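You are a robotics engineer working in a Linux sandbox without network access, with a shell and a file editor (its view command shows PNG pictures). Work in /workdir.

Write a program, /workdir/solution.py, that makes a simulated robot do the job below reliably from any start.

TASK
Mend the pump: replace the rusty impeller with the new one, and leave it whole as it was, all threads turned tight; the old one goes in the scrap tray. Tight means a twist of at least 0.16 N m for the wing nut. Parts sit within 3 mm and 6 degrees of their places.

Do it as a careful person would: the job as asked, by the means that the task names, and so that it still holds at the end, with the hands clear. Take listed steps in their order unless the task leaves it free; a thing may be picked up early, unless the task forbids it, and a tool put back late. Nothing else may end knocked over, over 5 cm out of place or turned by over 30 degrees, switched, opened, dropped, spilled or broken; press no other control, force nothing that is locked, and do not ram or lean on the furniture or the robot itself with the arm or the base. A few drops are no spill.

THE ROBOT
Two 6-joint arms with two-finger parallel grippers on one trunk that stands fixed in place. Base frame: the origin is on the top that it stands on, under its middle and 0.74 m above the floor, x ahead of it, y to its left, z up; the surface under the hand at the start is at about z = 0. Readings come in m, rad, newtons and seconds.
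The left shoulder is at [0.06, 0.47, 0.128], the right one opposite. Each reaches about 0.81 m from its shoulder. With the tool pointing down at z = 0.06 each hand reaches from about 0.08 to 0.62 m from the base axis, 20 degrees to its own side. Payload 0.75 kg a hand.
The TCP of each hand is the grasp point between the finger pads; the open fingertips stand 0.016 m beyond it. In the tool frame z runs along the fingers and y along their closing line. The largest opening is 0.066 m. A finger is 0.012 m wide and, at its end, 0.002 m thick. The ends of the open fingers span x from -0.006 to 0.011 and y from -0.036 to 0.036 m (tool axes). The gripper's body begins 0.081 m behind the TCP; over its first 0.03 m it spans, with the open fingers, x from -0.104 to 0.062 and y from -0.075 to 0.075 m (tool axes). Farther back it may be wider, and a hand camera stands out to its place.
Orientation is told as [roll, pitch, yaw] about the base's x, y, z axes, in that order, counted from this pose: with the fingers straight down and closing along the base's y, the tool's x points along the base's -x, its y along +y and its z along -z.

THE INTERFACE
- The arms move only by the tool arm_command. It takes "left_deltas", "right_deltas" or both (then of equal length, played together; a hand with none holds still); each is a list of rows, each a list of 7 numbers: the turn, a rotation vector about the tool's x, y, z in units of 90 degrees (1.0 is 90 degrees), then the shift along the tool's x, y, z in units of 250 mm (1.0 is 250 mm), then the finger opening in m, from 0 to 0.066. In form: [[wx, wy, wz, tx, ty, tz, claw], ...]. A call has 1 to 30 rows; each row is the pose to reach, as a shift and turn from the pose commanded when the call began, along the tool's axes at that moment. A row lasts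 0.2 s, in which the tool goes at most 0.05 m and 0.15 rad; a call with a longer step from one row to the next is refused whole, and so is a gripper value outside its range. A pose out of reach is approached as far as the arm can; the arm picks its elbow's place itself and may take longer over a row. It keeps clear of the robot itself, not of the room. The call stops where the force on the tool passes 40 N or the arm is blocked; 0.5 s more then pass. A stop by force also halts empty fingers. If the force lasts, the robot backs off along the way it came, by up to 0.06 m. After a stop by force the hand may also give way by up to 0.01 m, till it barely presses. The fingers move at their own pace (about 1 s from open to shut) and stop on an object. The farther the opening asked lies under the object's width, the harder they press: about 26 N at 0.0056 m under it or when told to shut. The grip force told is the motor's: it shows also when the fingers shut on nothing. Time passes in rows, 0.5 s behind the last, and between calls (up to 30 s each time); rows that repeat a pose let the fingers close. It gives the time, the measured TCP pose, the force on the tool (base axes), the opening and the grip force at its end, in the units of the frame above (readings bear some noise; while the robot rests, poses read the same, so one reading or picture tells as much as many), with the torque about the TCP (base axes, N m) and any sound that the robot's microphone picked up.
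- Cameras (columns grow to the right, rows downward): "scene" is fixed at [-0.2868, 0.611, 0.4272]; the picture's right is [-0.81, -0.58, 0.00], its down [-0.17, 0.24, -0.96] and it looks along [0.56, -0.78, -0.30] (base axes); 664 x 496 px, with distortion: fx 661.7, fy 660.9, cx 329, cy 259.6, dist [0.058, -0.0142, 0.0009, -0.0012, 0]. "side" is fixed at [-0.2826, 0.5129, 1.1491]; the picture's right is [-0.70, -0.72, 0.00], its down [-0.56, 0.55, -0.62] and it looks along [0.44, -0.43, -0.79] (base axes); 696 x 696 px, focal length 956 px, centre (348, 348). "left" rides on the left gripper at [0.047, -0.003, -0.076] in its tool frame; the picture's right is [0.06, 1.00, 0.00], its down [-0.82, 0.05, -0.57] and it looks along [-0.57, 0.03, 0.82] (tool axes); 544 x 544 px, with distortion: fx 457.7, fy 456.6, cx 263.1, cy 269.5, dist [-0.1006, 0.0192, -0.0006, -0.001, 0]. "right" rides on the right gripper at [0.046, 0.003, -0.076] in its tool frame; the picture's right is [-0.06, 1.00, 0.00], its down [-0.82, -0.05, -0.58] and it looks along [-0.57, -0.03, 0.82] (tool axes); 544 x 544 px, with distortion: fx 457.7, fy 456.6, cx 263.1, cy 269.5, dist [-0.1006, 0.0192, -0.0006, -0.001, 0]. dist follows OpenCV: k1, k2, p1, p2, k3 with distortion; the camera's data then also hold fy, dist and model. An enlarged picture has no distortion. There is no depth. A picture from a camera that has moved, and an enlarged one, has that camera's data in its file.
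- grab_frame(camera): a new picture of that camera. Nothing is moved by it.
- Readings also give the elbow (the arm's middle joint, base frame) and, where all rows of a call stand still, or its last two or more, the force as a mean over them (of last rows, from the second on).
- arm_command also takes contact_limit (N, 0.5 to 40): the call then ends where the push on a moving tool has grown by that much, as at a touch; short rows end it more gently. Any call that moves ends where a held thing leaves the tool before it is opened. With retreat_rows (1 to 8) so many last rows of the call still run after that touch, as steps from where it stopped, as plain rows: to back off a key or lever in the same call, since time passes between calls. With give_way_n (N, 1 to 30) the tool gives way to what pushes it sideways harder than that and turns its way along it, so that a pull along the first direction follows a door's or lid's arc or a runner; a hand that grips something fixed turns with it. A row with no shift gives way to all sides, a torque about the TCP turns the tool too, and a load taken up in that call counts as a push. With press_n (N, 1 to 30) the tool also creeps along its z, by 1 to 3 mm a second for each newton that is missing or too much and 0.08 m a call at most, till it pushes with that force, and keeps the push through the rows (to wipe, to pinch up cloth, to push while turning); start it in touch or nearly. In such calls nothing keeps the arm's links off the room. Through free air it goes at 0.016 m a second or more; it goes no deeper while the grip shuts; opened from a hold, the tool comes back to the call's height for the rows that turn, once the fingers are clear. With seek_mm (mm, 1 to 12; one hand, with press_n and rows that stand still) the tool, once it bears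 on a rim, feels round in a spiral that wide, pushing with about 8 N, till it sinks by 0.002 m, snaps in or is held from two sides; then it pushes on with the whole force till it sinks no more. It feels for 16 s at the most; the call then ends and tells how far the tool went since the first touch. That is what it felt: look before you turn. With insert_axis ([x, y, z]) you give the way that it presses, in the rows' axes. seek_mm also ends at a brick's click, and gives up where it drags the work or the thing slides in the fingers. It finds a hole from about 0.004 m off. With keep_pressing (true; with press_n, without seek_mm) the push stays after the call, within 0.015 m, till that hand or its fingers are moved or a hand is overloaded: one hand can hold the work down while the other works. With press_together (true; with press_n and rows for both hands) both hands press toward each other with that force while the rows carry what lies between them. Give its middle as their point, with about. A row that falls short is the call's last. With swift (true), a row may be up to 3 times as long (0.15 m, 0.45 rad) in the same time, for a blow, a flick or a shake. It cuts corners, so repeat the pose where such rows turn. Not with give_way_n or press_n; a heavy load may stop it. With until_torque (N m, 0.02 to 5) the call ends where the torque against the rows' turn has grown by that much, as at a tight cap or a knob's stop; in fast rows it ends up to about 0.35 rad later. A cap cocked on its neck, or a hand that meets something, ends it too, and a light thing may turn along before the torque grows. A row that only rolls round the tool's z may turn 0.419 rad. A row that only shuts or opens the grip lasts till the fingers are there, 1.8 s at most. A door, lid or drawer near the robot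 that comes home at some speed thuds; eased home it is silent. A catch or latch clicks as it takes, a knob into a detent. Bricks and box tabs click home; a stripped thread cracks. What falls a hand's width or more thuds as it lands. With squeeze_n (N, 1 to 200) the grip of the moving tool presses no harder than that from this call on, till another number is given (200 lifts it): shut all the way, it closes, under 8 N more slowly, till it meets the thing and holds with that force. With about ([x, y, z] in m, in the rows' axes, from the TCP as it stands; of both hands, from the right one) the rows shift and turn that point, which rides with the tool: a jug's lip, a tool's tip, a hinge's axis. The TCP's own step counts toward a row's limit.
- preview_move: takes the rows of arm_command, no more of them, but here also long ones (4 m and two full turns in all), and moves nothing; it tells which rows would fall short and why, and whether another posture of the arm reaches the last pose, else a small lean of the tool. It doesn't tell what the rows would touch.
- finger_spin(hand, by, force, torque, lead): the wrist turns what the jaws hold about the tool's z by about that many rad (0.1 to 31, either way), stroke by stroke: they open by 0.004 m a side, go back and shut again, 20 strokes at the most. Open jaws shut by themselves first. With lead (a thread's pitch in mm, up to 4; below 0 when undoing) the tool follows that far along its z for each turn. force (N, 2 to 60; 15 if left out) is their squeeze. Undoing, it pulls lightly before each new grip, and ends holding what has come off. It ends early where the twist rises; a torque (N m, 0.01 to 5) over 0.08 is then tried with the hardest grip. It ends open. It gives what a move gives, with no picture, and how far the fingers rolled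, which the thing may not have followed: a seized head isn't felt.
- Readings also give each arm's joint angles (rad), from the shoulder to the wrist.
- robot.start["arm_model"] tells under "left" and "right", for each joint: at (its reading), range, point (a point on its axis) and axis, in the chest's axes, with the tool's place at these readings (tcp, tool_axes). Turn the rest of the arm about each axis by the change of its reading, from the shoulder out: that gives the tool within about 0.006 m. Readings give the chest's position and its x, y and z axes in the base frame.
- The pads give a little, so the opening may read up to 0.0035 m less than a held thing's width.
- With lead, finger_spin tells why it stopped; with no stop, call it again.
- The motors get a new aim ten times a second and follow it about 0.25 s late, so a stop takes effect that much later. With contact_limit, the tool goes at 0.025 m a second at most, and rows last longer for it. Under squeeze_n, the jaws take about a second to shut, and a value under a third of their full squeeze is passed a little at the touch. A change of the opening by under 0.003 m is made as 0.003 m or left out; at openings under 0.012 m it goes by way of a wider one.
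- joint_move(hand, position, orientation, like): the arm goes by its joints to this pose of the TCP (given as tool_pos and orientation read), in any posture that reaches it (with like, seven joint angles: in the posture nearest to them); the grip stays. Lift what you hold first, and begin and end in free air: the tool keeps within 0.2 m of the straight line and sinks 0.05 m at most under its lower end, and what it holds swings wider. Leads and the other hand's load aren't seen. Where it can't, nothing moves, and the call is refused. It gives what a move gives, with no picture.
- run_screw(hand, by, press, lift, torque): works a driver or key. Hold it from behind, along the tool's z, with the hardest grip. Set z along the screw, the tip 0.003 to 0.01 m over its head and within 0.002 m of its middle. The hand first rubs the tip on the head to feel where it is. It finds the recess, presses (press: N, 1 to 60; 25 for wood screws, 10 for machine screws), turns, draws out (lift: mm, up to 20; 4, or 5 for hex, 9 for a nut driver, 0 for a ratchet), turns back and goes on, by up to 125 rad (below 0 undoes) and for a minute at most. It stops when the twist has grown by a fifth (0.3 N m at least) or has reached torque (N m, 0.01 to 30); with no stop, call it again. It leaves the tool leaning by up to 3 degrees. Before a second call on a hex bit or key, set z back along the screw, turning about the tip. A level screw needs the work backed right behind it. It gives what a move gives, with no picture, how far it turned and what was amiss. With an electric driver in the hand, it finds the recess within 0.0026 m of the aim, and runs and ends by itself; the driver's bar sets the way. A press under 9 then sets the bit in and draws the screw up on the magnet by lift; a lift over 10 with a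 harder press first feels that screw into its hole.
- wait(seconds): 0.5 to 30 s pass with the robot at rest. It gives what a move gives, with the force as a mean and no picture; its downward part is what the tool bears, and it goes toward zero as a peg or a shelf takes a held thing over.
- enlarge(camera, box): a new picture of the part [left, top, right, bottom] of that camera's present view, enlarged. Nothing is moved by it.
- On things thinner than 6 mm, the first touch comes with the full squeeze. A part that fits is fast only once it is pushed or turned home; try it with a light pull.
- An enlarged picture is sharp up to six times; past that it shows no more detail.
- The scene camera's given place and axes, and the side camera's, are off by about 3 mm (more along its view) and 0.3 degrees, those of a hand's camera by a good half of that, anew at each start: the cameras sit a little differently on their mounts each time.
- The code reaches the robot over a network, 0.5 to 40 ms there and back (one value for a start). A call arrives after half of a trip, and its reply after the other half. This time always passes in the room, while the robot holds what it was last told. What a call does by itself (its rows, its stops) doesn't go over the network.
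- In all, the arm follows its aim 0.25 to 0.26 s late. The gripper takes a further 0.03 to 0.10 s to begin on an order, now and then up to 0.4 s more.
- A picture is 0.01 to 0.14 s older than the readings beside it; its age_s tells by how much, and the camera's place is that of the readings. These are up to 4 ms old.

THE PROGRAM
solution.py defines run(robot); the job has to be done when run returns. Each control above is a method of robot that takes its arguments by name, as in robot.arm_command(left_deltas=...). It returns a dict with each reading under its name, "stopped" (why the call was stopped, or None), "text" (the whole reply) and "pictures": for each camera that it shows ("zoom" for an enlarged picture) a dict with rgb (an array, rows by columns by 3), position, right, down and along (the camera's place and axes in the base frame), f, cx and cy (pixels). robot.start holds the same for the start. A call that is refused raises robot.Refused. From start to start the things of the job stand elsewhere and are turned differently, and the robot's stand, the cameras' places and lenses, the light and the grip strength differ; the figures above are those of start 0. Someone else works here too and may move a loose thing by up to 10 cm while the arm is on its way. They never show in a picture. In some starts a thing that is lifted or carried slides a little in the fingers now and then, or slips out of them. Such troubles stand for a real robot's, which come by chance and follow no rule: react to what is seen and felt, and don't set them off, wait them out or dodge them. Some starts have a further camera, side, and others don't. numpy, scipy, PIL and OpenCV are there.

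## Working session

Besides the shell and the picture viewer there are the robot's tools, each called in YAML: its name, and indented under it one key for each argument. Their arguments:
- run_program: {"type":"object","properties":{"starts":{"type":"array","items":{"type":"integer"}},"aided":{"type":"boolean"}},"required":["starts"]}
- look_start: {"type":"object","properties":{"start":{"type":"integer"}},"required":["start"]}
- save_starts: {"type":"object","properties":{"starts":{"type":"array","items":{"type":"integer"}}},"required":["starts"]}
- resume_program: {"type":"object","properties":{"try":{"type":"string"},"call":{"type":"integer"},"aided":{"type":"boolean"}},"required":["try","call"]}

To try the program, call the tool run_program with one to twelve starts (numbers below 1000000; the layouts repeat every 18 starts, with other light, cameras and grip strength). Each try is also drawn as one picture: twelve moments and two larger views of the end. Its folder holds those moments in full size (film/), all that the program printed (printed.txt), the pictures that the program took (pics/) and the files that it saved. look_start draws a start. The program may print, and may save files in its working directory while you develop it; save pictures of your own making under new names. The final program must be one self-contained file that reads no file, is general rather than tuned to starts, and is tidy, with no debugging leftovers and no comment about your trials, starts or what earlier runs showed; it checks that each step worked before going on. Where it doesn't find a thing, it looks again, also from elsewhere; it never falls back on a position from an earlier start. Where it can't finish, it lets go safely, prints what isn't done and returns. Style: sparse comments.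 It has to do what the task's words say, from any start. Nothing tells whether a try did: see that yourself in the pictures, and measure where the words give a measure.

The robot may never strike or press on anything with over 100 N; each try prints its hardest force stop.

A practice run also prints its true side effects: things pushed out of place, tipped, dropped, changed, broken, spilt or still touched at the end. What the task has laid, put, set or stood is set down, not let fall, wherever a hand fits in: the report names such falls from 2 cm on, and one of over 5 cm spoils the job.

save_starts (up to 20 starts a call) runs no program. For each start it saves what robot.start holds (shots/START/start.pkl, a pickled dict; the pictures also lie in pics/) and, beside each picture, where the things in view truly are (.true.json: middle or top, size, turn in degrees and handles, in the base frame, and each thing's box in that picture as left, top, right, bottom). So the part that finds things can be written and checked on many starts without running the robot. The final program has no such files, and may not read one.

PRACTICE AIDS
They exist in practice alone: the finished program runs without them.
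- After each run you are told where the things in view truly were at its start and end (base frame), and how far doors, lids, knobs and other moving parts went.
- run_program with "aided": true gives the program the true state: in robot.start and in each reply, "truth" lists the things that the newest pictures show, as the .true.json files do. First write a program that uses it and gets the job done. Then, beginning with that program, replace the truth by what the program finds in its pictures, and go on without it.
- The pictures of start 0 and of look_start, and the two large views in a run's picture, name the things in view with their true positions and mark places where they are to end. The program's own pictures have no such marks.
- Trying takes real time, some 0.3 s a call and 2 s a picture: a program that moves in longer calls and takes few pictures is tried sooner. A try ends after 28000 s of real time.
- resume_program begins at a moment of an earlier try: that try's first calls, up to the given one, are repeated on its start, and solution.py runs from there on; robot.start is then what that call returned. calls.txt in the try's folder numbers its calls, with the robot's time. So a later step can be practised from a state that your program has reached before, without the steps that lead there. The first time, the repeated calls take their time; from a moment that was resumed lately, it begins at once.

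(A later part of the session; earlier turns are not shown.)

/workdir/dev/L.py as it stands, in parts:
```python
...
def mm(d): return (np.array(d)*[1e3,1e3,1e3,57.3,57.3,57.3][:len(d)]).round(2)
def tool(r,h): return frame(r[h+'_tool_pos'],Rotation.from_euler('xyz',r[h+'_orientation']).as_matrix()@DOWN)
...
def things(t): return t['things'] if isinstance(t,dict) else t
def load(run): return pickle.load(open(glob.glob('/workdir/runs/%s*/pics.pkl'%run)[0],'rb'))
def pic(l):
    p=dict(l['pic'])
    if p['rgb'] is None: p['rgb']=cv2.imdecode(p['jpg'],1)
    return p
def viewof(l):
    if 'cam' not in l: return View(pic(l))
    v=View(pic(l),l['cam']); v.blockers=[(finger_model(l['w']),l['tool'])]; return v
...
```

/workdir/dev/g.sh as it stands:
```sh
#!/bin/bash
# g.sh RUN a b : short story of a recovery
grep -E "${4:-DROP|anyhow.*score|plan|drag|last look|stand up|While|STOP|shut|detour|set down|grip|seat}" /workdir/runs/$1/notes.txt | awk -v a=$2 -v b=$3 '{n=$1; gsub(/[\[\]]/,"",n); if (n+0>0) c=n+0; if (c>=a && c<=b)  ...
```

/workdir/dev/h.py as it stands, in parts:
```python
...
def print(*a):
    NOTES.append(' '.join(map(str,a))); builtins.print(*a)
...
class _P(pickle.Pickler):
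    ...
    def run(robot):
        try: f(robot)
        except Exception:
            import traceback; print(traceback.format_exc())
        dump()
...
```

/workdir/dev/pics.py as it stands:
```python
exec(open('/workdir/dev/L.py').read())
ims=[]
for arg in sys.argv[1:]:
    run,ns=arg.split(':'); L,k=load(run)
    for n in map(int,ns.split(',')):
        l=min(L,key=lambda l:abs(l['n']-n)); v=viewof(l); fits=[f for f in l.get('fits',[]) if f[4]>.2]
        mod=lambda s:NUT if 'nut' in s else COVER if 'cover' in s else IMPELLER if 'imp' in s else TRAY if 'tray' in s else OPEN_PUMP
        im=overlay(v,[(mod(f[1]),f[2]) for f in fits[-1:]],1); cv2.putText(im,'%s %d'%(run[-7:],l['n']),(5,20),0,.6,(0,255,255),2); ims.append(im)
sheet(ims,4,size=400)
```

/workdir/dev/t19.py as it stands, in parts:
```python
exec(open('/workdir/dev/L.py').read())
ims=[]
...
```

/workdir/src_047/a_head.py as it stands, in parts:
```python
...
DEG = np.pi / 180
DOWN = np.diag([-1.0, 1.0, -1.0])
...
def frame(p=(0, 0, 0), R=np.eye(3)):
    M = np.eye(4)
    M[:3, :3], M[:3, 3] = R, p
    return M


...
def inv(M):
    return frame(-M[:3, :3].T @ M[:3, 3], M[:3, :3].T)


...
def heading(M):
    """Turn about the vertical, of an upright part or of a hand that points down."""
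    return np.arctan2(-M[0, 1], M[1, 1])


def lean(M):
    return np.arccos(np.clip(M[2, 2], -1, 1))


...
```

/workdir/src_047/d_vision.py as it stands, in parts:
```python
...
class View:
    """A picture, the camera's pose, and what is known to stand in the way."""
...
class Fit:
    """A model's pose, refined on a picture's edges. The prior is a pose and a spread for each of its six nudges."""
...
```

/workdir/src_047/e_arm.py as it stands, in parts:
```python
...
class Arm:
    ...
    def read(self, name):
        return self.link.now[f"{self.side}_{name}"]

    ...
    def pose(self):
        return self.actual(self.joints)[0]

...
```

run_program:
  starts: [39,40,41,42,43,44,48,53]
  aided: true

```text
start 39: the program ran to its end; ended at 984 s after 774 calls; force stops 0; side effects: none; picture: runs/051_start39/film.png
truly, at the start (base frame, m): new impeller middle [0.384, -0.203, 0.014], turned 8.0 degrees; pump cover middle [0.31, -0.003, 0.109], turned -90.0 degrees; wing nut middle [0.31, 0.055, 0.113], turned -90.0 degrees; wing nut middle [0.31, -0.061, 0.113], turned -90.0 degrees; rusty impeller middle [0.31, -0.003, 0.094], turned -90.0 degrees; scrap top [0.381, 0.133, 0.004], turned -93.0 degrees; scrap tray middle [0.381, 0.133, 0.014], turned -93.0 degrees; pump leaflet middle [0.605, -0.098, 0.133], turned -96.0 degrees
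truly, at the end (base frame, m): new impeller middle [0.31, -0.003, 0.094], turned 30.0 degrees; pump cover middle [0.31, -0.003, 0.109], turned -90.0 degrees; wing nut middle [0.31, 0.055, 0.113], turned -69.0 degrees; wing nut middle [0.31, -0.061, 0.113], turned 43.0 degrees; rusty impeller middle [0.382, 0.133, 0.018], turned -117.0 degrees; scrap top [0.381, 0.133, 0.004], turned -93.0 degrees; scrap tray middle [0.381, 0.133, 0.014], turned -93.0 degrees; tool battery middle [0.33, 0.79, 0.168], turned -90.0 degrees
While trying to take off the right wing nut: the right wing nut slipped out of the fingers
done 774 984.2

start 40: the program ran to its end; ended at 1295 s after 988 calls; force stops 0; side effects: none; picture: runs/051_start40/film.png
truly, at the start (base frame, m): new impeller middle [0.199, -0.182, 0.014], turned -134.0 degrees; pump cover middle [0.31, -0.053, 0.109], turned -90.0 degrees; wing nut middle [0.31, 0.005, 0.113], turned -90.0 degrees; wing nut middle [0.31, -0.111, 0.113], turned -90.0 degrees; rusty impeller middle [0.31, -0.053, 0.094], turned -90.0 degrees; scrap top [0.384, 0.069, 0.004], turned -2.0 degrees; scrap tray middle [0.384, 0.069, 0.014], turned -2.0 degrees; pump leaflet middle [0.591, 0.037, 0.133], turned -94.0 degrees
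truly, at the end (base frame, m): new impeller middle [0.31, -0.053, 0.094], turned -150.0 degrees; pump cover middle [0.31, -0.053, 0.109], turned -90.0 degrees; wing nut middle [0.31, 0.005, 0.113], turned -75.0 degrees; wing nut middle [0.31, -0.111, 0.113], turned 34.0 degrees; rusty impeller middle [0.385, 0.069, 0.018], turned 5.0 degrees; scrap top [0.384, 0.069, 0.004], turned -2.0 degrees; tool battery middle [0.33, 0.74, 0.168], turned -90.0 degrees; scrap tray middle [0.384, 0.069, 0.014], turned -2.0 degrees
While trying to take off the cover: the cover slipped out of the fingers
still held
While trying to fit the new impeller: the new impeller slipped out of the fingers
[544] STOP stopped in row 3 (right hand): the held thing left the tool; the comma
While trying to fit the new impeller: the new impeller slipped out of the fingers
While trying to screw on the left wing nut: the left wing nut slipped out of the fingers
done 988 1294.7

start 41: the program ran to its end; ended at 1203 s after 892 calls; force stops 0; side effects: none; picture: runs/051_start41/film.png
truly, at the start (base frame, m): new impeller middle [0.275, -0.156, 0.014], turned -112.0 degrees; pump cover middle [0.31, -0.003, 0.109], turned -90.0 degrees; wing nut middle [0.31, 0.055, 0.113], turned -90.0 degrees; wing nut middle [0.31, -0.061, 0.113], turned -90.0 degrees; rusty impeller middle [0.31, -0.003, 0.094], turned -90.0 degrees; scrap top [0.356, 0.206, 0.004], turned -82.0 degrees; scrap tray middle [0.356, 0.206, 0.014], turned -82.0 degrees; pump leaflet middle [0.592, -0.075, 0.133], turned -79.0 degrees
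truly, at the end (base frame, m): new impeller middle [0.31, -0.003, 0.094], turned -30.0 degrees; pump cover middle [0.31, -0.003, 0.109], turned -90.0 degrees; wing nut middle [0.31, 0.055, 0.113], turned -71.0 degrees; wing nut middle [0.31, -0.061, 0.113], turned 40.0 degrees; rusty impeller middle [0.357, 0.204, 0.018], turned -90.0 degrees; scrap top [0.358, 0.206, 0.004], turned -83.0 degrees; scrap tray middle [0.358, 0.206, 0.014], turned -83.0 degrees; tool battery middle [0.33, 0.79, 0.168], turned -90.0 degrees
While trying to put the rusty impeller in the scrap tray: the rusty impeller slipped out of the fingers
While trying to fit the new impeller: the new impeller slipped out of the fingers
While trying to fit the new impeller: the new impeller slipped out of the fingers
While trying to fit the cover: the cover slipped out of the fingers
done 892 1202.6

start 42: the program ran to its end; ended at 1200 s after 924 calls; force stops 0; side effects: none; picture: runs/051_start42/film.png
truly, at the start (base frame, m): new impeller middle [0.426, -0.166, 0.014], turned 174.0 degrees; pump cover middle [0.26, 0.047, 0.109], turned -90.0 degrees; wing nut middle [0.26, 0.105, 0.113], turned -90.0 degrees; wing nut middle [0.26, -0.011, 0.113], turned -90.0 degrees; rusty impeller middle [0.26, 0.047, 0.094], turned -90.0 degrees; scrap top [0.261, 0.18, 0.004], turned 156.0 degrees; pump leaflet middle [0.48, 0.173, 0.133], turned -81.0 degrees; scrap tray middle [0.261, 0.18, 0.014], turned 156.0 degrees
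truly, at the end (base frame, m): new impeller middle [0.26, 0.047, 0.094], turned 149.0 degrees; pump cover middle [0.26, 0.047, 0.109], turned -90.0 degrees; wing nut middle [0.26, 0.105, 0.113], turned -72.0 degrees; wing nut middle [0.26, -0.011, 0.113], turned 43.0 degrees; rusty impeller middle [0.262, 0.178, 0.018], turned -115.0 degrees; scrap top [0.261, 0.18, 0.004], turned 156.0 degrees; scrap tray middle [0.261, 0.18, 0.014], turned 156.0 degrees; pump leaflet middle [0.48, 0.173, 0.133], turned -81.0 degrees
While trying to take off the right wing nut: the right wing nut slipped out of the fingers
While trying to fit the new impeller: the new impeller slipped out of the fingers
While trying to fit the new impeller: the new impeller slipped out of the fingers
While trying to fit the new impeller: the new impeller slipped out of the fingers
done 924 1200.3

start 43: the program ran to its end; ended at 1186 s after 882 calls; force stops 0; side effects: none; picture: runs/051_start43/film.png
truly, at the start (base frame, m): new impeller middle [0.264, -0.213, 0.014], turned -18.0 degrees; pump cover middle [0.26, 0.047, 0.109], turned -90.0 degrees; wing nut middle [0.26, 0.105, 0.113], turned -90.0 degrees; wing nut middle [0.26, -0.011, 0.113], turned -90.0 degrees; rusty impeller middle [0.26, 0.047, 0.094], turned -90.0 degrees; scrap top [0.168, 0.194, 0.004], turned -55.0 degrees; scrap tray middle [0.168, 0.194, 0.014], turned -55.0 degrees; pump leaflet middle [0.565, 0.125, 0.133], turned -90.0 degrees
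truly, at the end (base frame, m): new impeller middle [0.26, 0.047, 0.094], turned -91.0 degrees; pump cover middle [0.26, 0.047, 0.109], turned 90.0 degrees; wing nut middle [0.26, 0.105, 0.113], turned -123.0 degrees; wing nut middle [0.26, -0.011, 0.113], turned 40.0 degrees; rusty impeller middle [0.169, 0.193, 0.018], turned -98.0 degrees; scrap top [0.168, 0.194, 0.004], turned -55.0 degrees; scrap tray middle [0.168, 0.194, 0.014], turned -55.0 degrees; pump leaflet middle [0.573, 0.125, 0.133], turned -91.0 degrees
While trying to fit the cover: the cover slipped out of the fingers
still held
[556] STOP stopped in row 3 (left hand): the held thing left the tool; the comman
While trying to screw on the left wing nut: the left wing nut slipped out of the fingers
While trying to screw on the left wing nut: the left wing nut has slid onto its seat
still held
While trying to screw on the right wing nut: the right wing nut sits badly in the fingers
done 882 1186.2

start 44: the program ran to its end; ended at 2145 s after 1455 calls; force stops 0; side effects: cp cover is still touched; picture: runs/051_start44/film.png
truly, at the start (base frame, m): new impeller middle [0.298, -0.086, 0.014], turned 179.0 degrees; pump cover middle [0.31, 0.047, 0.109], turned -90.0 degrees; wing nut middle [0.31, 0.105, 0.113], turned -90.0 degrees; wing nut middle [0.31, -0.011, 0.113], turned -90.0 degrees; rusty impeller middle [0.31, 0.047, 0.094], turned -90.0 degrees; scrap top [0.406, 0.245, 0.004], turned -117.0 degrees; scrap tray middle [0.406, 0.245, 0.014], turned -117.0 degrees; pump leaflet middle [0.602, 0.105, 0.133], turned -89.0 degrees
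truly, at the end (base frame, m): new impeller middle [0.31, 0.047, 0.094], turned 150.0 degrees; pump cover middle [0.31, 0.047, 0.109], turned -90.0 degrees; wing nut middle [0.31, 0.105, 0.113], turned -69.0 degrees; wing nut middle [0.31, -0.011, 0.113], turned -137.0 degrees; rusty impeller middle [0.407, 0.247, 0.018], turned -131.0 degrees; scrap top [0.407, 0.248, 0.004], turned -117.0 degrees; scrap tray middle [0.407, 0.248, 0.014], turned -117.0 degrees; pump leaflet middle [0.602, 0.105, 0.133], turned -89.0 degrees
While trying to take off the left wing nut: the left wing nut slipped out of the fingers
While trying to take off the left wing nut: the left wing nut does not stay upright
While trying to take off the left wing nut: the left wing nut does not stay upright
[430] STOP stopped in row 7 (left hand): the held thing left the tool; the comman
While trying to take off the left wing nut: the left wing nut slipped out of the fingers
[726] STOP stopped in row 2 (left hand): the held thing left the tool; the comman
While trying to put the rusty impeller in the scrap tray: the rusty impeller slipped out of the fingers
While trying to put the rusty impeller in the scrap tray: the rusty impeller slipped out of the fingers
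While trying to fit the cover: the cover slipped out of the fingers
While trying to fit the cover: the cover slipped out of the fingers
While trying to screw on the right wing nut: the right wing nut was not found
While trying to screw on the right wing nut: the fingers missed the right wing nut
While trying to screw on the right wing nut: the right arm fell short
While trying to screw on the right wing nut: the fingers missed the right wing nut
While trying to screw on the right wing nut: the fingers missed the right wing nut
While trying to screw on the right wing nut: the fingers missed the right wing nut
While trying to screw on the right wing nut: the fingers missed the right wing nut
While trying to screw on the right wing nut: the fingers missed the right wing nut
FAILED screw on the right wing nut

start 48: the program ran to its end; ended at 1546 s after 1057 calls; force stops 0; side effects: none; picture: runs/051_start48/film.png
truly, at the start (base frame, m): new impeller middle [0.332, -0.186, 0.014], turned -106.0 degrees; pump cover middle [0.26, 0.047, 0.109], turned -90.0 degrees; wing nut middle [0.26, 0.105, 0.113], turned -90.0 degrees; wing nut middle [0.26, -0.011, 0.113], turned -90.0 degrees; rusty impeller middle [0.26, 0.047, 0.094], turned -90.0 degrees; scrap top [0.21, 0.21, 0.004], turned 153.0 degrees; scrap tray middle [0.21, 0.21, 0.014], turned 153.0 degrees; pump leaflet middle [0.524, 0.171, 0.133], turned -80.0 degrees
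truly, at the end (base frame, m): new impeller middle [0.26, 0.047, 0.094], turned -31.0 degrees; pump cover middle [0.26, 0.047, 0.109], turned -90.0 degrees; wing nut middle [0.26, 0.105, 0.113], turned -97.0 degrees; wing nut middle [0.26, -0.011, 0.113], turned 42.0 degrees; rusty impeller middle [0.211, 0.209, 0.018], turned -152.0 degrees; scrap top [0.21, 0.21, 0.004], turned 153.0 degrees; scrap tray middle [0.21, 0.21, 0.014], turned 153.0 degrees; pump leaflet middle [0.527, 0.171, 0.133], turned -80.0 degrees
While trying to take off the left wing nut: the left wing nut slipped out of the fingers
While trying to take off the left wing nut: the fingers missed the left wing nut
While trying to take off the cover: the cover slipped out of the fingers
While trying to put the rusty impeller in the scrap tray: the rusty impeller slipped out of the fingers
While trying to fit the cover: the cover slipped out of the fingers
done 1057 1546.4

start 53: the program ran to its end; ended at 1281 s after 939 calls; force stops 0; side effects: none; picture: runs/051_start53/film.png
truly, at the start (base frame, m): new impeller middle [0.202, -0.237, 0.014], turned -44.0 degrees; pump cover middle [0.16, 0.047, 0.109], turned -90.0 degrees; wing nut middle [0.16, 0.105, 0.113], turned -90.0 degrees; wing nut middle [0.16, -0.011, 0.113], turned -90.0 degrees; rusty impeller middle [0.16, 0.047, 0.094], turned -90.0 degrees; scrap top [0.164, 0.281, 0.004], turned -76.0 degrees; pump leaflet middle [0.383, 0.071, 0.133], turned -90.0 degrees; scrap tray middle [0.164, 0.281, 0.014], turned -76.0 degrees
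truly, at the end (base frame, m): new impeller middle [0.16, 0.047, 0.094], turned -31.0 degrees; pump cover middle [0.16, 0.047, 0.109], turned 90.0 degrees; wing nut middle [0.16, 0.105, 0.113], turned 116.0 degrees; wing nut middle [0.16, -0.011, 0.113], turned 38.0 degrees; rusty impeller middle [0.165, 0.28, 0.018], turned -61.0 degrees; scrap top [0.164, 0.281, 0.004], turned -76.0 degrees; scrap tray middle [0.164, 0.281, 0.014], turned -76.0 degrees; pump leaflet middle [0.387, 0.071, 0.133], turned -90.0 degrees
While trying to take off the left wing nut: the left wing nut slipped out of the fingers
While trying to take off the left wing nut: the fingers missed the left wing nut
While trying to take off the cover: the cover slipped out of the fingers
While trying to take off the cover: the fingers missed the cover
While trying to take off the cover: the left hand has no clear way
While trying to put the rusty impeller in the scrap tray: the rusty impeller slipped out of the fingers
While trying to put the rusty impeller in the scrap tray: the scrap tray was not found
done 939 1280.6
```

```bash
cd /workdir; for s in 43 48 44; do echo == $s; grep -E "twist|tight at|====.*s(9|1[0-3])" runs/051_start$s/notes.txt | sed 's/twist //' | tr '\n' ';' | cut -c1-1100; echo; done; grep -A45 "==== s9" runs/051_start44/notes.txt | cut -c1-130
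```

```text
== 43
[673] 0.3100 -50.5873;[674] 0.3800 -52.1914;[675] 0.4600 -54.1982;[676] 0.5300 -56.5448;[676] tight at -0.1447;[679] ==== s9, t=917;[832] 0.3000 111.6284;[833] 0.4100 109.7386;[834] 0.4300 107.7371;[835] 0.4800 105.2136;[836] 0.5500 102.7504;[836] tight at 0.3094;[839] ==== s10, t=1119;[852] 0.5200 -58.1043;[852] tight at -0.0726;[855] ==== s11, t=1140;[870] 0.4900 106.1195;[871] 0.5900 104.5180;[871] tight at -0.0739;[874] ==== s12, t=1167;[880] ==== s13, t=1182;

== 48
[875] 0.1800 -29.2067;[876] 0.2700 -31.0986;[877] 0.2900 -33.5017;[878] 0.2600 -35.6200;[879] 0.2800 -37.9151;[880] 0.2900 -40.2101;[881] 0.4500 -41.8135;[882] 0.7200 -44.1092;[882] tight at -0.0780;[885] ==== s9, t=1312;[996] 0.2800 109.1206;[997] 0.4800 107.2270;[998] 0.4900 105.0514;[999] 0.4800 102.9218;[1000] 0.5200 100.6885;[1000] tight at 0.3126;[1003] ==== s10, t=1468;[1021] 0.4900 -33.5370;[1022] 0.8400 -35.1382;[1022] tight at -0.0736;[1025] ==== s11, t=1494;[1043] 0.1800 98.5091;[1044] 0.2300 96.7282;[1045] 0.4300 94.7778;[1046] 0.6800 92.7201;[1046] tight at -0.1062;[1049] ==== s12, t=1527;[1055] ==== s13, t=1542;

== 44
[1118] 0.3600 -1.6840;[1119] 0.4900 -3.5781;[1120] 0.5400 -5.8720;[1120] tight at -0.0072;[1123] ==== s9, t=1655;

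[1123] ==== s9, t=1655
[1127] inspect right wing nut score 0.16 share 1.00 [-9.7 -6.5  0.  -0.   0.  85.2] | mid [ 2.2  1.8 -1.9] lean 0 tilt 52 z 13
[1127] inspect right wing nut score 0.18 share 1.00 [ -3.    7.1   0.1   0.    0.  -88.1] | mid [ 2.2  1.9 -1.8] lean 0 tilt 52 z 
[1131] inspect right wing nut score 0.13 share 1.00 [ -3.6   7.5   0.    0.   -0.  -88.9] | mid [ 1.5  2.3 -1.9] lean 0 tilt 52 z 
[1131] inspect right wing nut score 0.11 share 1.00 [ -3.    7.2  -0.2   0.    0.  -72. ] | mid [ 2.2  2.  -2.1] lean 0 tilt 52 z 
[1144] inspect right wing nut score 0.02 share 1.00 [ 4.3  8.6  0.1 -0.   0.  41.4] | true [ 248.5 -319.7 -101.8   -0.     0.    2
[1146] inspect right wing nut score 0.03 share 1.00 [-3.3  8.5  0.  -0.  -0.  -9.3] | true [ 222.9 -397.7 -101.9    0.    -0.   -2
[1152] inspect right wing nut score 0.03 share 1.00 [ -9.4  -5.9  -0.    0.   -0.  -37.3] | true [ 270.7 -280.2 -101.9    0.    -0
[1163] inspect right wing nut score 0.03 share 1.00 [ 7.2  1.6 -0.   0.  -0.  72.5] | true [ 263.4  297.4 -101.9    0.     0.    5
[1165] inspect right wing nut score 0.03 share 1.00 [ 1.2 10.3  0.  -0.   0.  -2.1] | true [ 281.4  348.1 -101.9   -0.     0.   -2
While trying to screw on the right wing nut: the right wing nut was not found
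[1165] ==== t1165, t=1740
[1170] inspect right wing nut score 0.14 share 1.00 [ -9.1  -8.6  -0.1  -0.   -0.  -79.6] | mid [ 2.7 -0.3 -2. ] lean 0 tilt 52 z 
[1170] anyhow right wing nut score 0.38 share 1.00 [ -8.  -14.1   6.8 -17.4 -56.6 -94.9] | mid [0.7 2.4 0.6] lean 52 tilt 52 z 13
[1172] inspect right wing nut score 0.13 share 1.00 [  2.   -3.4  -0.3   0.    0.  -79.7] | mid [ 2.7 -1.  -1.7] lean 0 tilt 52 z 
[1172] anyhow right wing nut score 0.45 share 1.00 [  2.5  -9.    6.2 -18.2 -56.8 -95.3] | mid [0.1 1.7 0.5] lean 52 tilt 52 z 13
[1172] room 0.0218
[1172] plan 1.0448 left 0.0385 0.0525 [-0.1 -0.5 -0.8] 0.0001
[1177] last look right wing nut score 0.38 share 0.98 [ 0.7 -3.  -0.7  0.5 -0.3  0.9] | mid [ 0.6 -1.4 -0.1] lean 52 tilt 52 z 13
[1192] shut right wing nut 0.0000
While trying to screw on the right wing nut: the fingers missed the right wing nut
[1193] ==== t1193, t=1784
[1193] fell right wing nut at [154700. -18300.   6100.] pump [313800.  52200. 100000.]
[1198] inspect right wing nut score 0.11 share 1.00 [-9.9  1.7 -0.1 -0.  -0.  39. ] | mid [3.9 4.2 3. ] lean 0 tilt 90 z 8
[1198] anyhow right wing nut score 0.44 share 1.04 [ -2.   -1.9   7.8  79.  -67.6 -85.2] | mid [ 0.8  1.9 -0.4] lean 91 tilt 90 z 
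[1200] inspect right wing nut score 0.12 share 1.00 [  5.3  -0.3   0.9  -0.    0.  -34.5] | mid [6.1 1.6 3.2] lean 0 tilt 90 z 8
[1200] anyhow right wing nut score 0.36 share 1.00 [ 11.   -0.5   9.   73.8 -69.9 -81.7] | mid [0.8 2.8 0.2] lean 90 tilt 90 z 8
[1200] room 0.0193
[1200] plan 3.8215 left 0.0385 0.0525 [ 0.  0. -1.] 50.0000
[1207] last look right wing nut score 0.36 share 1.00 [-0.3 -3.6  0.7 -0.   0.1  0.1] | mid [ 0.5 -0.9  0.8] lean 90 tilt 90 z 8
[1217] shut right wing nut 0.0368
[1222] stand up right wing nut [ 0.   0.1  0.1 -0.2  0.   0.3] 84.7619 [-0.   0.1 -1. ] [155.6  -3.3   0. ]
[1227] inspect right wing nut score 0.13 share 1.00 [-2.4 -4.6 -0.1  0.   0.  -0.6] | mid [-1.6 -5.1  3. ] lean 0 tilt 90 z 8
[1227] anyhow right wing nut score 0.40 share 1.00 [  0.5  -7.9   7.7 -88.4 -16.  -10. ] | mid [ 0.5  2.6 -0.2] lean 90 tilt 90 z 
[1229] inspect right wing nut score 0.14 share 1.00 [ 0.4 -6.7  0.6 -0.   0.  64.7] | mid [ 0.8 -4.1  3. ] lean 0 tilt 90 z 8
[1229] anyhow right wing nut score 0.38 share 1.00 [  1.2 -12.1   8.8 -17.9 122.8 123.7] | mid [0.7 1.6 0.2] lean 90 tilt 90 z 8
[1229] room 0.0202
[1229] plan 1.0239 right 0.0385 0.0525 [ 0.1 -0.3 -0.9] 15.0000
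[1234] last look right wing nut score 0.37 share 1.00 [ 0.6 -1.7  1.   0.8  0.5  0.1] | mid [ 1.2 -0.   1.3] lean 89 tilt 90 z 8
[1249] shut right wing nut 0.0375
[1251] arrived [  2.5  -4.3 -37.7  11.1   1.4  -1.5]
While trying to screw on the right wing nut: the right arm fell short
[1252] ==== t1252, t=1877
[1259] stand up right wing nut [-1.7  3.1  2.6  0.6 -0.2  0.6] 14.2085 [ 0.6  0.6 -0.6] [ 150.8 -115.2    0. ]
[1263] inspect right wing nut score 0.43 share 1.00 [ -5.   -3.2  -0.4  -0.    0.  -61.7] | true [-1.   3.4 -0.3 -0.  -0.   0.3] t
[1263] anyhow right wing nut score 0.45 share 1.00 [ -4.6  -3.6  -1.4  -0.2   0.8 118.1] | mid [-0.5  3.1 -1.3] lean 1 tilt 0 z 11
```

```bash
cd /workdir && dev/g.sh 051_start44 1263 1455 "last look|While|STOP|shut|seat|tight|twist|pull|on stud|enter" | tail -42; cat > /tmp/q.py <<'E'
exec(open('/workdir/dev/L.py').read())
L,k=load('051_start44'); last=None
for l in L:
    c=[(x['centre'],x['tilt']) for x in l['truth'] if 'nut' in x['name'] and x['centre'][2]<.05 and x['centre'][1]<0.02]
    if c and l['n']<1130:
        if not last or np.linalg.norm(np.subtract(c[0][0],last[1][0]))>.002: print(last and last[0],l['n'],c[0])
        last=(l['n'],c[0])
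E
python3 /tmp/q.py
```

```text
[1269] last look 0.46 1.00 | true [-0.7 3.4 -0.5 -0 0 0.2] tilt 0
[1277] shut 0.0156
[1287] enter [0.1 0.1 8 0.2 -0 -0.1] [1.9, 5.0, 6.7]
[1293] on stud [0 0 7.8 0.3 -0 -0.1]
[1296] pull 0.0002
[1304] shut 0.0154
[1311] shut 0.0154
[1319] shut 0.0156
[1325] shut 0.0154
[1330] shut 0.0154
[1338] shut 0.0156
[1345] shut 0.0154
[1352] shut 0.0154
[1360] shut 0.0154
[1368] shut 0.0154
[1376] shut 0.0025
While trying to screw on the : the fingers missed the 
[1382] seat 0.40 1.00 | true [-0.2 -0.1 -0.1 0.4 -0.3 0.3] tilt 0
[1394] shut 0.0009
While trying to screw on the : the fingers missed the 
[1400] seat 0.39 1.00 | true [-0.1 -0.2 0.1 -0.5 0.3 -0.3] tilt 0
[1412] shut 0.0009
While trying to screw on the : the fingers missed the 
[1418] seat 0.40 1.00 | true [-0.2 0.1 -0.1 0.4 -0.3 0 ] tilt 0
[1429] shut 0.0156
[1437] shut 0.0012
While trying to screw on the : the fingers missed the 
[1443] seat 0.39 1.00 | true [-0.2 0.1 0.3 -0.2 -0.2 0.4] tilt 0
[1454] shut 0.0304
While trying to screw on the : the fingers missed the 
None 598 ([0.159, -0.009, 0.036], 0)
598 615 ([0.16, -0.009, 0.011], 0)
931 939 ([0.147, -0.014, 0.013], 52)
```

```bash
cd /workdir && cat > /tmp/q.py <<'E'
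exec(open('/workdir/dev/L.py').read())
L,k=load('051_start44')
print(mm(k['pump'][:3,3]))
for e in k['log']:
    if 1360<=e['n']<=1395:
        for s,P in e['pose'].items(): print(e['n'],s[0],len(e['k'][s+'_deltas']),mm(P[:3,3]),round(heading(P)/DEG),e[s+'_contact_force'],e[s+'_torque'][2],e[s+'_width'],e[s+'_joint angles'][-1],(e['stopped'] or '')[:30])
E
python3 /tmp/q.py; python3 dev/pics.py 051_start44:1382,1400
```

```text
[313.81  52.24 100.  ]
1360 r 1 [314.04  -5.02 125.12] 136 [2.0, 2.2, 0.1] -0.03 0.0154 -1.293 
1361 r 16 [314.93  -6.11 124.2 ] -44 [-1.1, -1.6, -0.2] 0.01 0.0154 1.857 
1362 r 2 [314.93  -6.11 124.2 ] -45 [-0.7, -1.3, -0.6] -0.02 0.0154 1.859 
1363 r 1 [315.03  -6.01 124.31] -45 [-1.2, 0.2, -1.7] -0.04 0.0476 1.859 
1364 r 8 [315.13  -6.02 125.21] 135 [0.2, 1.6, -0.7] -0.05 0.0476 -1.271 
1365 r 1 [314.76  -4.7  123.47] 136 [2.2, 5.9, 2.4] -0.02 0.0474 -1.29 
1366 r 1 [313.73  -6.59 123.65] 135 [-5.2, -8.5, -1.2] 0.06 0.0476 -1.286 
1367 r 1 [314.55  -5.   123.5 ] 135 [2.9, 7.2, 4.9] -0.04 0.0471 -1.283 
1368 r 1 [314.25  -5.39 123.5 ] 135 [1.1, 1.7, 0.5] 0.0 0.0154 -1.283 
1369 r 16 [314.44  -5.89 123.5 ] -44 [1.2, -0.1, -0.3] 0.08 0.0156 1.85 
1370 r 2 [314.44  -5.89 123.5 ] -44 [1.6, 2.5, -1.5] -0.04 0.0156 1.852 
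1371 r 1 [314.44  -5.89 123.7 ] -44 [0.5, 2.2, 0.6] -0.04 0.0476 1.852 
1372 r 8 [314.33  -6.7  124.22] 135 [-2.0, -3.9, -1.6] -0.05 0.0476 -1.278 
1373 r 1 [315.05  -5.5  123.37] 136 [2.6, 4.5, 9.0] -0.11 0.0469 -1.292 
1374 r 1 [314.84  -5.7  123.48] 136 [-3.9, -6.4, -0.2] -0.04 0.0478 -1.292 
1375 r 1 [315.25  -5.1  123.46] 136 [-0.8, -0.5, 1.7] -0.03 0.0476 -1.292 
1376 r 1 [325.61 -17.2  120.38] 135 [0.1, -7.1, 6.4] 0.01 0.0025 -1.292 
1377 r 1 [316.21  -8.46 119.26] 136 [-2.4, -4.8, -0.5] 0.0 0.0478 -1.292 
1378 r 5 [316.12  -8.55 157.56] 136 [-3.4, -7.9, -2.7] -0.05 0.0478 -1.293 
1380 r 1 [316.51  -8.96 158.36] 136 [0.3, 0.7, 0.4] 0.01 0.0658 -1.293 
1381 r 20 [293.13 -13.06 169.97] 17 [-1.0, -3.0, -1.9] 0.05 0.0658 0.805 
1383 r 1 [292.72 -13.86 170.4 ] 17 [-2.4, -3.9, -2.3] 0.0 0.0478 0.805 
1384 r 20 [313.44  -4.09 152.66] 133 [2.1, 4.8, 1.7] -0.06 0.0478 -1.239 
1385 r 1 [312.84  -5.37 150.8 ] 134 [-1.2, -2.0, 1.4] -0.02 0.0478 -1.248 
1386 r 1 [314.72  -4.98 149.82] 133 [-4.6, -9.0, -3.1] -0.01 0.0478 -1.248 
1387 r 4 [314.96  -4.81 123.2 ] 133 [-0.3, -0.1, 6.2] 0.03 0.0476 -1.248 
1388 r 1 [314.86  -4.9  123.17] 133 [4.7, 7.3, 0.5] -0.01 0.0476 -1.248 
1389 r 1 [314.25  -5.59 123.48] 133 [0.0, -1.2, 4.5] 0.03 0.0483 -1.248 
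1390 r 1 [314.45  -5.5  123.48] 133 [-1.1, -2.8, 0.4] 0.0 0.0476 -1.248 
1391 r 1 [314.45  -5.4  123.48] 133 [-3.7, -7.3, 2.9] -0.01 0.0481 -1.248 
1392 r 1 [314.55  -5.3  123.48] 133 [-4.2, -7.8, 3.0] -0.02 0.0476 -1.248 
1393 r 1 [314.55  -5.2  123.4 ] 133 [-3.1, -5.1, 3.9] 0.02 0.0478 -1.248 
1394 r 1 [326.31 -17.88 117.14] 132 [0.5, -9.1, 6.0] -0.03 0.0009 -1.244 
1395 r 1 [313.82  -9.42 116.64] 133 [-2.5, -4.8, 5.1] -0.06 0.046 -1.244 
```

View /workdir/v/a.png

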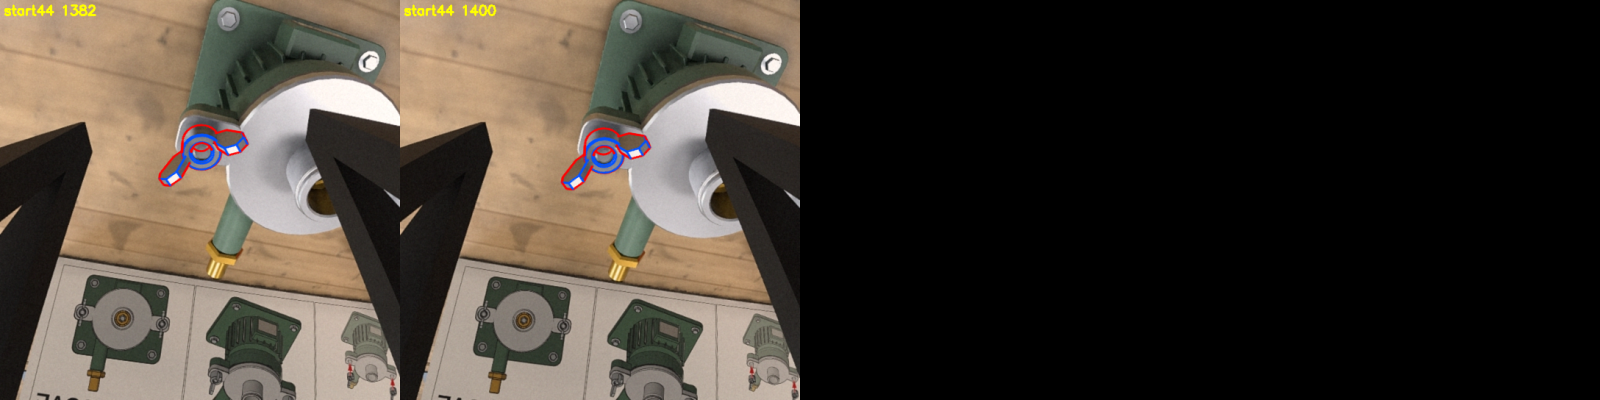

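```bash
cd /workdir && cat > /tmp/q.py <<'E'
exec(open('/workdir/dev/L.py').read())
L,k=load('051_start44')
for e in k['log']:
    if e['n']>1290 or 140<e['n']<200:
        for s,P in e['pose'].items():
            if s=='right' and len(e['k'][s+'_deltas'])>7 and P[2,3]<.14: print(e['n'],'%.1f'%(P[2,3]*1e3),'%.1f'%(e['right_tool_pos'][2]*1e3),round(heading(P)/DEG),round(lean(P@frame(R=DOWN))/DEG,1),e['right_joint angles'][3:6],end=' | ')
print()
for n in (1382,1400):
    l=[l for l in L if l['n']==n][0]; v=viewof(l); f,p=v.blockers[0]; v.blockers=[]
    fit=Fit(v,f,p,p,[.003]*3+[1e-4]*3,(12,9,6,4,3,2,1.5,1.5)); print(fit.score,mm((inv(p)@fit.pose)[:3,3]))
E
python3 /tmp/q.py; grep -E "calibrate right" runs/051_start44/notes.txt | cut -c1-100
```

```text
1295 129.9 123.8 -45 1.2 [1.035, -0.017, 1.463] | 1300 130.3 124.2 135 1.2 [1.037, -0.021, 1.461] | 1305 125.4 119.2 -44 0.3 [1.011, -0.012, 1.487] | 1308 126.4 120.2 135 0.2 [1.009, -0.014, 1.489] | 1312 125.4 119.2 -44 0.1 [1.025, -0.01, 1.475] | 1315 125.9 119.7 135 0.2 [1.023, -0.012, 1.482] | 1320 126.1 119.9 -44 0.2 [1.023, -0.01, 1.475] | 1323 127.5 121.3 136 0.4 [1.019, -0.012, 1.475] | 1326 124.6 118.4 -45 0.1 [1.028, -0.012, 1.47] | 1329 125.2 119.0 135 0.1 [1.028, -0.012, 1.477] | 1331 125.0 118.8 -44 0.2 [1.026, -0.01, 1.471] | 1334 126.8 120.6 135 0.2 [1.021, -0.014, 1.48] | 1339 125.9 119.7 -44 0.5 [1.035, -0.01, 1.463] | 1342 126.8 120.7 135 0.7 [1.033, -0.01, 1.464] | 1346 123.6 117.4 -44 0.3 [1.018, -0.01, 1.482] | 1349 124.8 118.6 135 0.2 [1.014, -0.012, 1.484] | 1353 123.9 117.7 -44 0.5 [1.042, -0.012, 1.456] | 1356 124.2 118.0 135 0.4 [1.042, -0.016, 1.463] | 1361 124.2 118.0 -44 0.2 [1.026, -0.014, 1.473] | 1364 125.2 119.0 135 0.2 [1.025, -0.016, 1.475] | 1369 123.5 117.3 -44 0.1 [1.031, -0.01, 1.468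] | 1372 124.2 118.0 135 0.1 [1.031, -0.012, 1.473] | 1430 123.5 117.3 -44 0.2 [1.025, -0.005, 1.473] | 1433 124.1 117.9 135 0.2 [1.025, -0.009, 1.477] | 
0.6387826737451591 [ 0.11 -0.05  5.65]
0.633801050880661 [ 0.17 -0.04  5.52]
[23] calibrate right score 0.41 share 0.82 [-5.7  4.4 -4.6  1.2 -1.3  0.1]
[25] calibrate right score 0.43 share 1.00 [ 0.6 -0.9 -0.4  0.1 -0.   0.1]
[27] calibrate right score 0.46 share 0.64 [ 0.4  0.6 -0.1 -0.2 -0.1  0.1]
[29] calibrate right score 0.41 share 0.62 [ 0.3  0.1  0.1 -0.  -0.3 -0.1]
[31] calibrate right score 0.40 share 0.93 [ 0.3 -0.4 -0.   0.  -0.3 -0. ]
```

```bash
cd /workdir && cat > /tmp/q.py <<'E'
exec(open('/workdir/dev/L.py').read())
from multiprocessing import Pool
def f(run):
    L,k=pickle.load(open(run+'/pics.pkl','rb')); out=[]
    for h in ('left','right'):
        ls=[l for l in L if l['h']==h and 'cam' in l and not l['held']]
        if len(ls)<7: continue
        R=[]
        for l in ls[:7]:
            v=viewof(l); f,p=v.blockers[0]; v.blockers=[]
            fit=max((Fit(v,f,p@frame((0,0,dz)),p,[.004]*3+[1e-4]*3,(12,9,6,4,3,2,1.5,1.5)) for dz in (0,.004)),key=lambda f:f.score); R.append([fit.score,*(inv(p)@fit.pose)[:3,3]*1e3])
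        R=np.array(R); m=np.median(R[1:],0)
        out.append('%s first %.2f %.1f later %.2f [%.1f %.1f %.1f]'%(h[0],R[0,0],R[0,3],*m) if np.abs(m[1:]).max()>0.7 else '%s %.1f'%(h[0],m[3]))
    return run[5:].replace('_start','/')+' '+' '.join(out)
with Pool(8) as P: print(' | '.join(P.map(f,sorted(glob.glob('runs/04[89]_*')+glob.glob('runs/051_*')))))
E
OMP_NUM_THREADS=1 python3 /tmp/q.py
```

```text
048/27 l -0.5 r -0.5 | 048/28 l 0.5 r 0.2 | 048/29 l -0.4 r -0.1 | 048/30 l -0.3 r 0.1 | 048/31 l -0.1 r -0.3 | 048/32 l -0.2 r -0.3 | 048/33 l -0.5 r -0.6 | 048/34 l -0.2 r -0.5 | 048/35 l -0.4 r -0.2 | 048/36 l -0.3 r -0.5 | 048/37 l -0.1 r -0.0 | 048/38 l -0.2 r first 0.26 2.4 later 0.63 [-2.1 0.5 0.0] | 049/0 l 0.2 r -0.4 | 049/12 l -0.3 r -0.1 | 049/14 l -0.2 r 0.2 | 049/17 l -0.3 r -0.2 | 049/2 l first 0.44 1.8 later 0.53 [-0.0 -0.1 -1.5] r first 0.57 0.1 later 0.63 [0.2 0.0 -0.9] | 049/4 l -0.6 r -0.5 | 049/6 l -0.1 r -0.4 | 049/9 l -0.5 r -0.5 | 051/39 l -0.4 r -0.3 | 051/40 l -0.3 r -0.2 | 051/41 l first 0.58 -0.2 later 0.66 [0.1 0.0 -0.7] r -0.5 | 051/42 l first 0.55 1.0 later 0.61 [0.3 -0.0 -1.0] r -0.6 | 051/43 l -0.4 r -0.5 | 051/44 l -0.2 r first 0.56 2.1 later 0.64 [0.4 0.0 5.7] | 051/48 l -0.6 r -0.6 | 051/53 l -0.3 r 0.2
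```

```bash
cd /workdir && cat > /tmp/q.py <<'E'
exec(open('/workdir/dev/L.py').read())
from multiprocessing import Pool
def f(run):
    L,k=pickle.load(open(run+'/pics.pkl','rb')); out=[]
    for h in ('left','right'):
        ls=[l for l in L if l['h']==h and 'cam' in l and not l['held'] and l['w']>.06]
        if len(ls)<9: continue
        R=[]
        given=None
        for i,l in enumerate(ls[:14]):
            v=viewof(l); f,p=v.blockers[0]; v.blockers=[]
            raw=View(pic(l)).pose; e=[e for e in k['log'] if e['n']<=l['n']][-1]
            mount=inv(tool(e,h))@raw           # as given
            if i<5: p=v.pose@frame(-(inv(l['tool'])@v.pose)[:3,:3].T@mount[:3,3],(inv(l['tool'])@v.pose)[:3,:3].T)
            fit=max((Fit(v,f,p@frame((0,0,dz)),p,[.004]*3+[1e-4]*3,(12,9,6,4,3,2,1.5,1.5)) for dz in (-.004,0,.004)),key=lambda f:f.score)
            R.append([fit.score,*((inv(fit.pose)@v.pose)[:3,3]-mount[:3,3])*1e3])
        R=np.array(R); ref=np.median(R[5:,1:],0)
        out.append([*ref,*(np.median(R[:5,1:],0)-ref),np.abs(R[:5,1:]-ref).max(),R[:5,0].min()])
    return out
with Pool(8) as P: A=np.array(sum(P.map(f,sorted(glob.glob('runs/04[4789]_*')+glob.glob('runs/051_*'))),[]))
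print(len(A),'true offset sd',A[:,:3].std(0),'max',np.abs(A[:,:3]).max(0),'\nmedian5 err sd',A[:,3:6].std(0),'max',np.abs(A[:,3:6]).max(0),'\nworst single',np.sort(A[:,6])[-8:],'min score',np.sort(A[:,7])[:5])
E
OMP_NUM_THREADS=1 python3 /tmp/q.py
```

```text
93 true offset sd [1.423 0.892 1.578] max [3.845 1.938 3.915] 
median5 err sd [0.161 0.129 0.136] max [0.416 0.314 0.447] 
worst single [0.799 0.829 0.833 3.866 4.459 4.818 5.514 5.565] min score [0.271 0.296 0.306 0.387 0.391]
```

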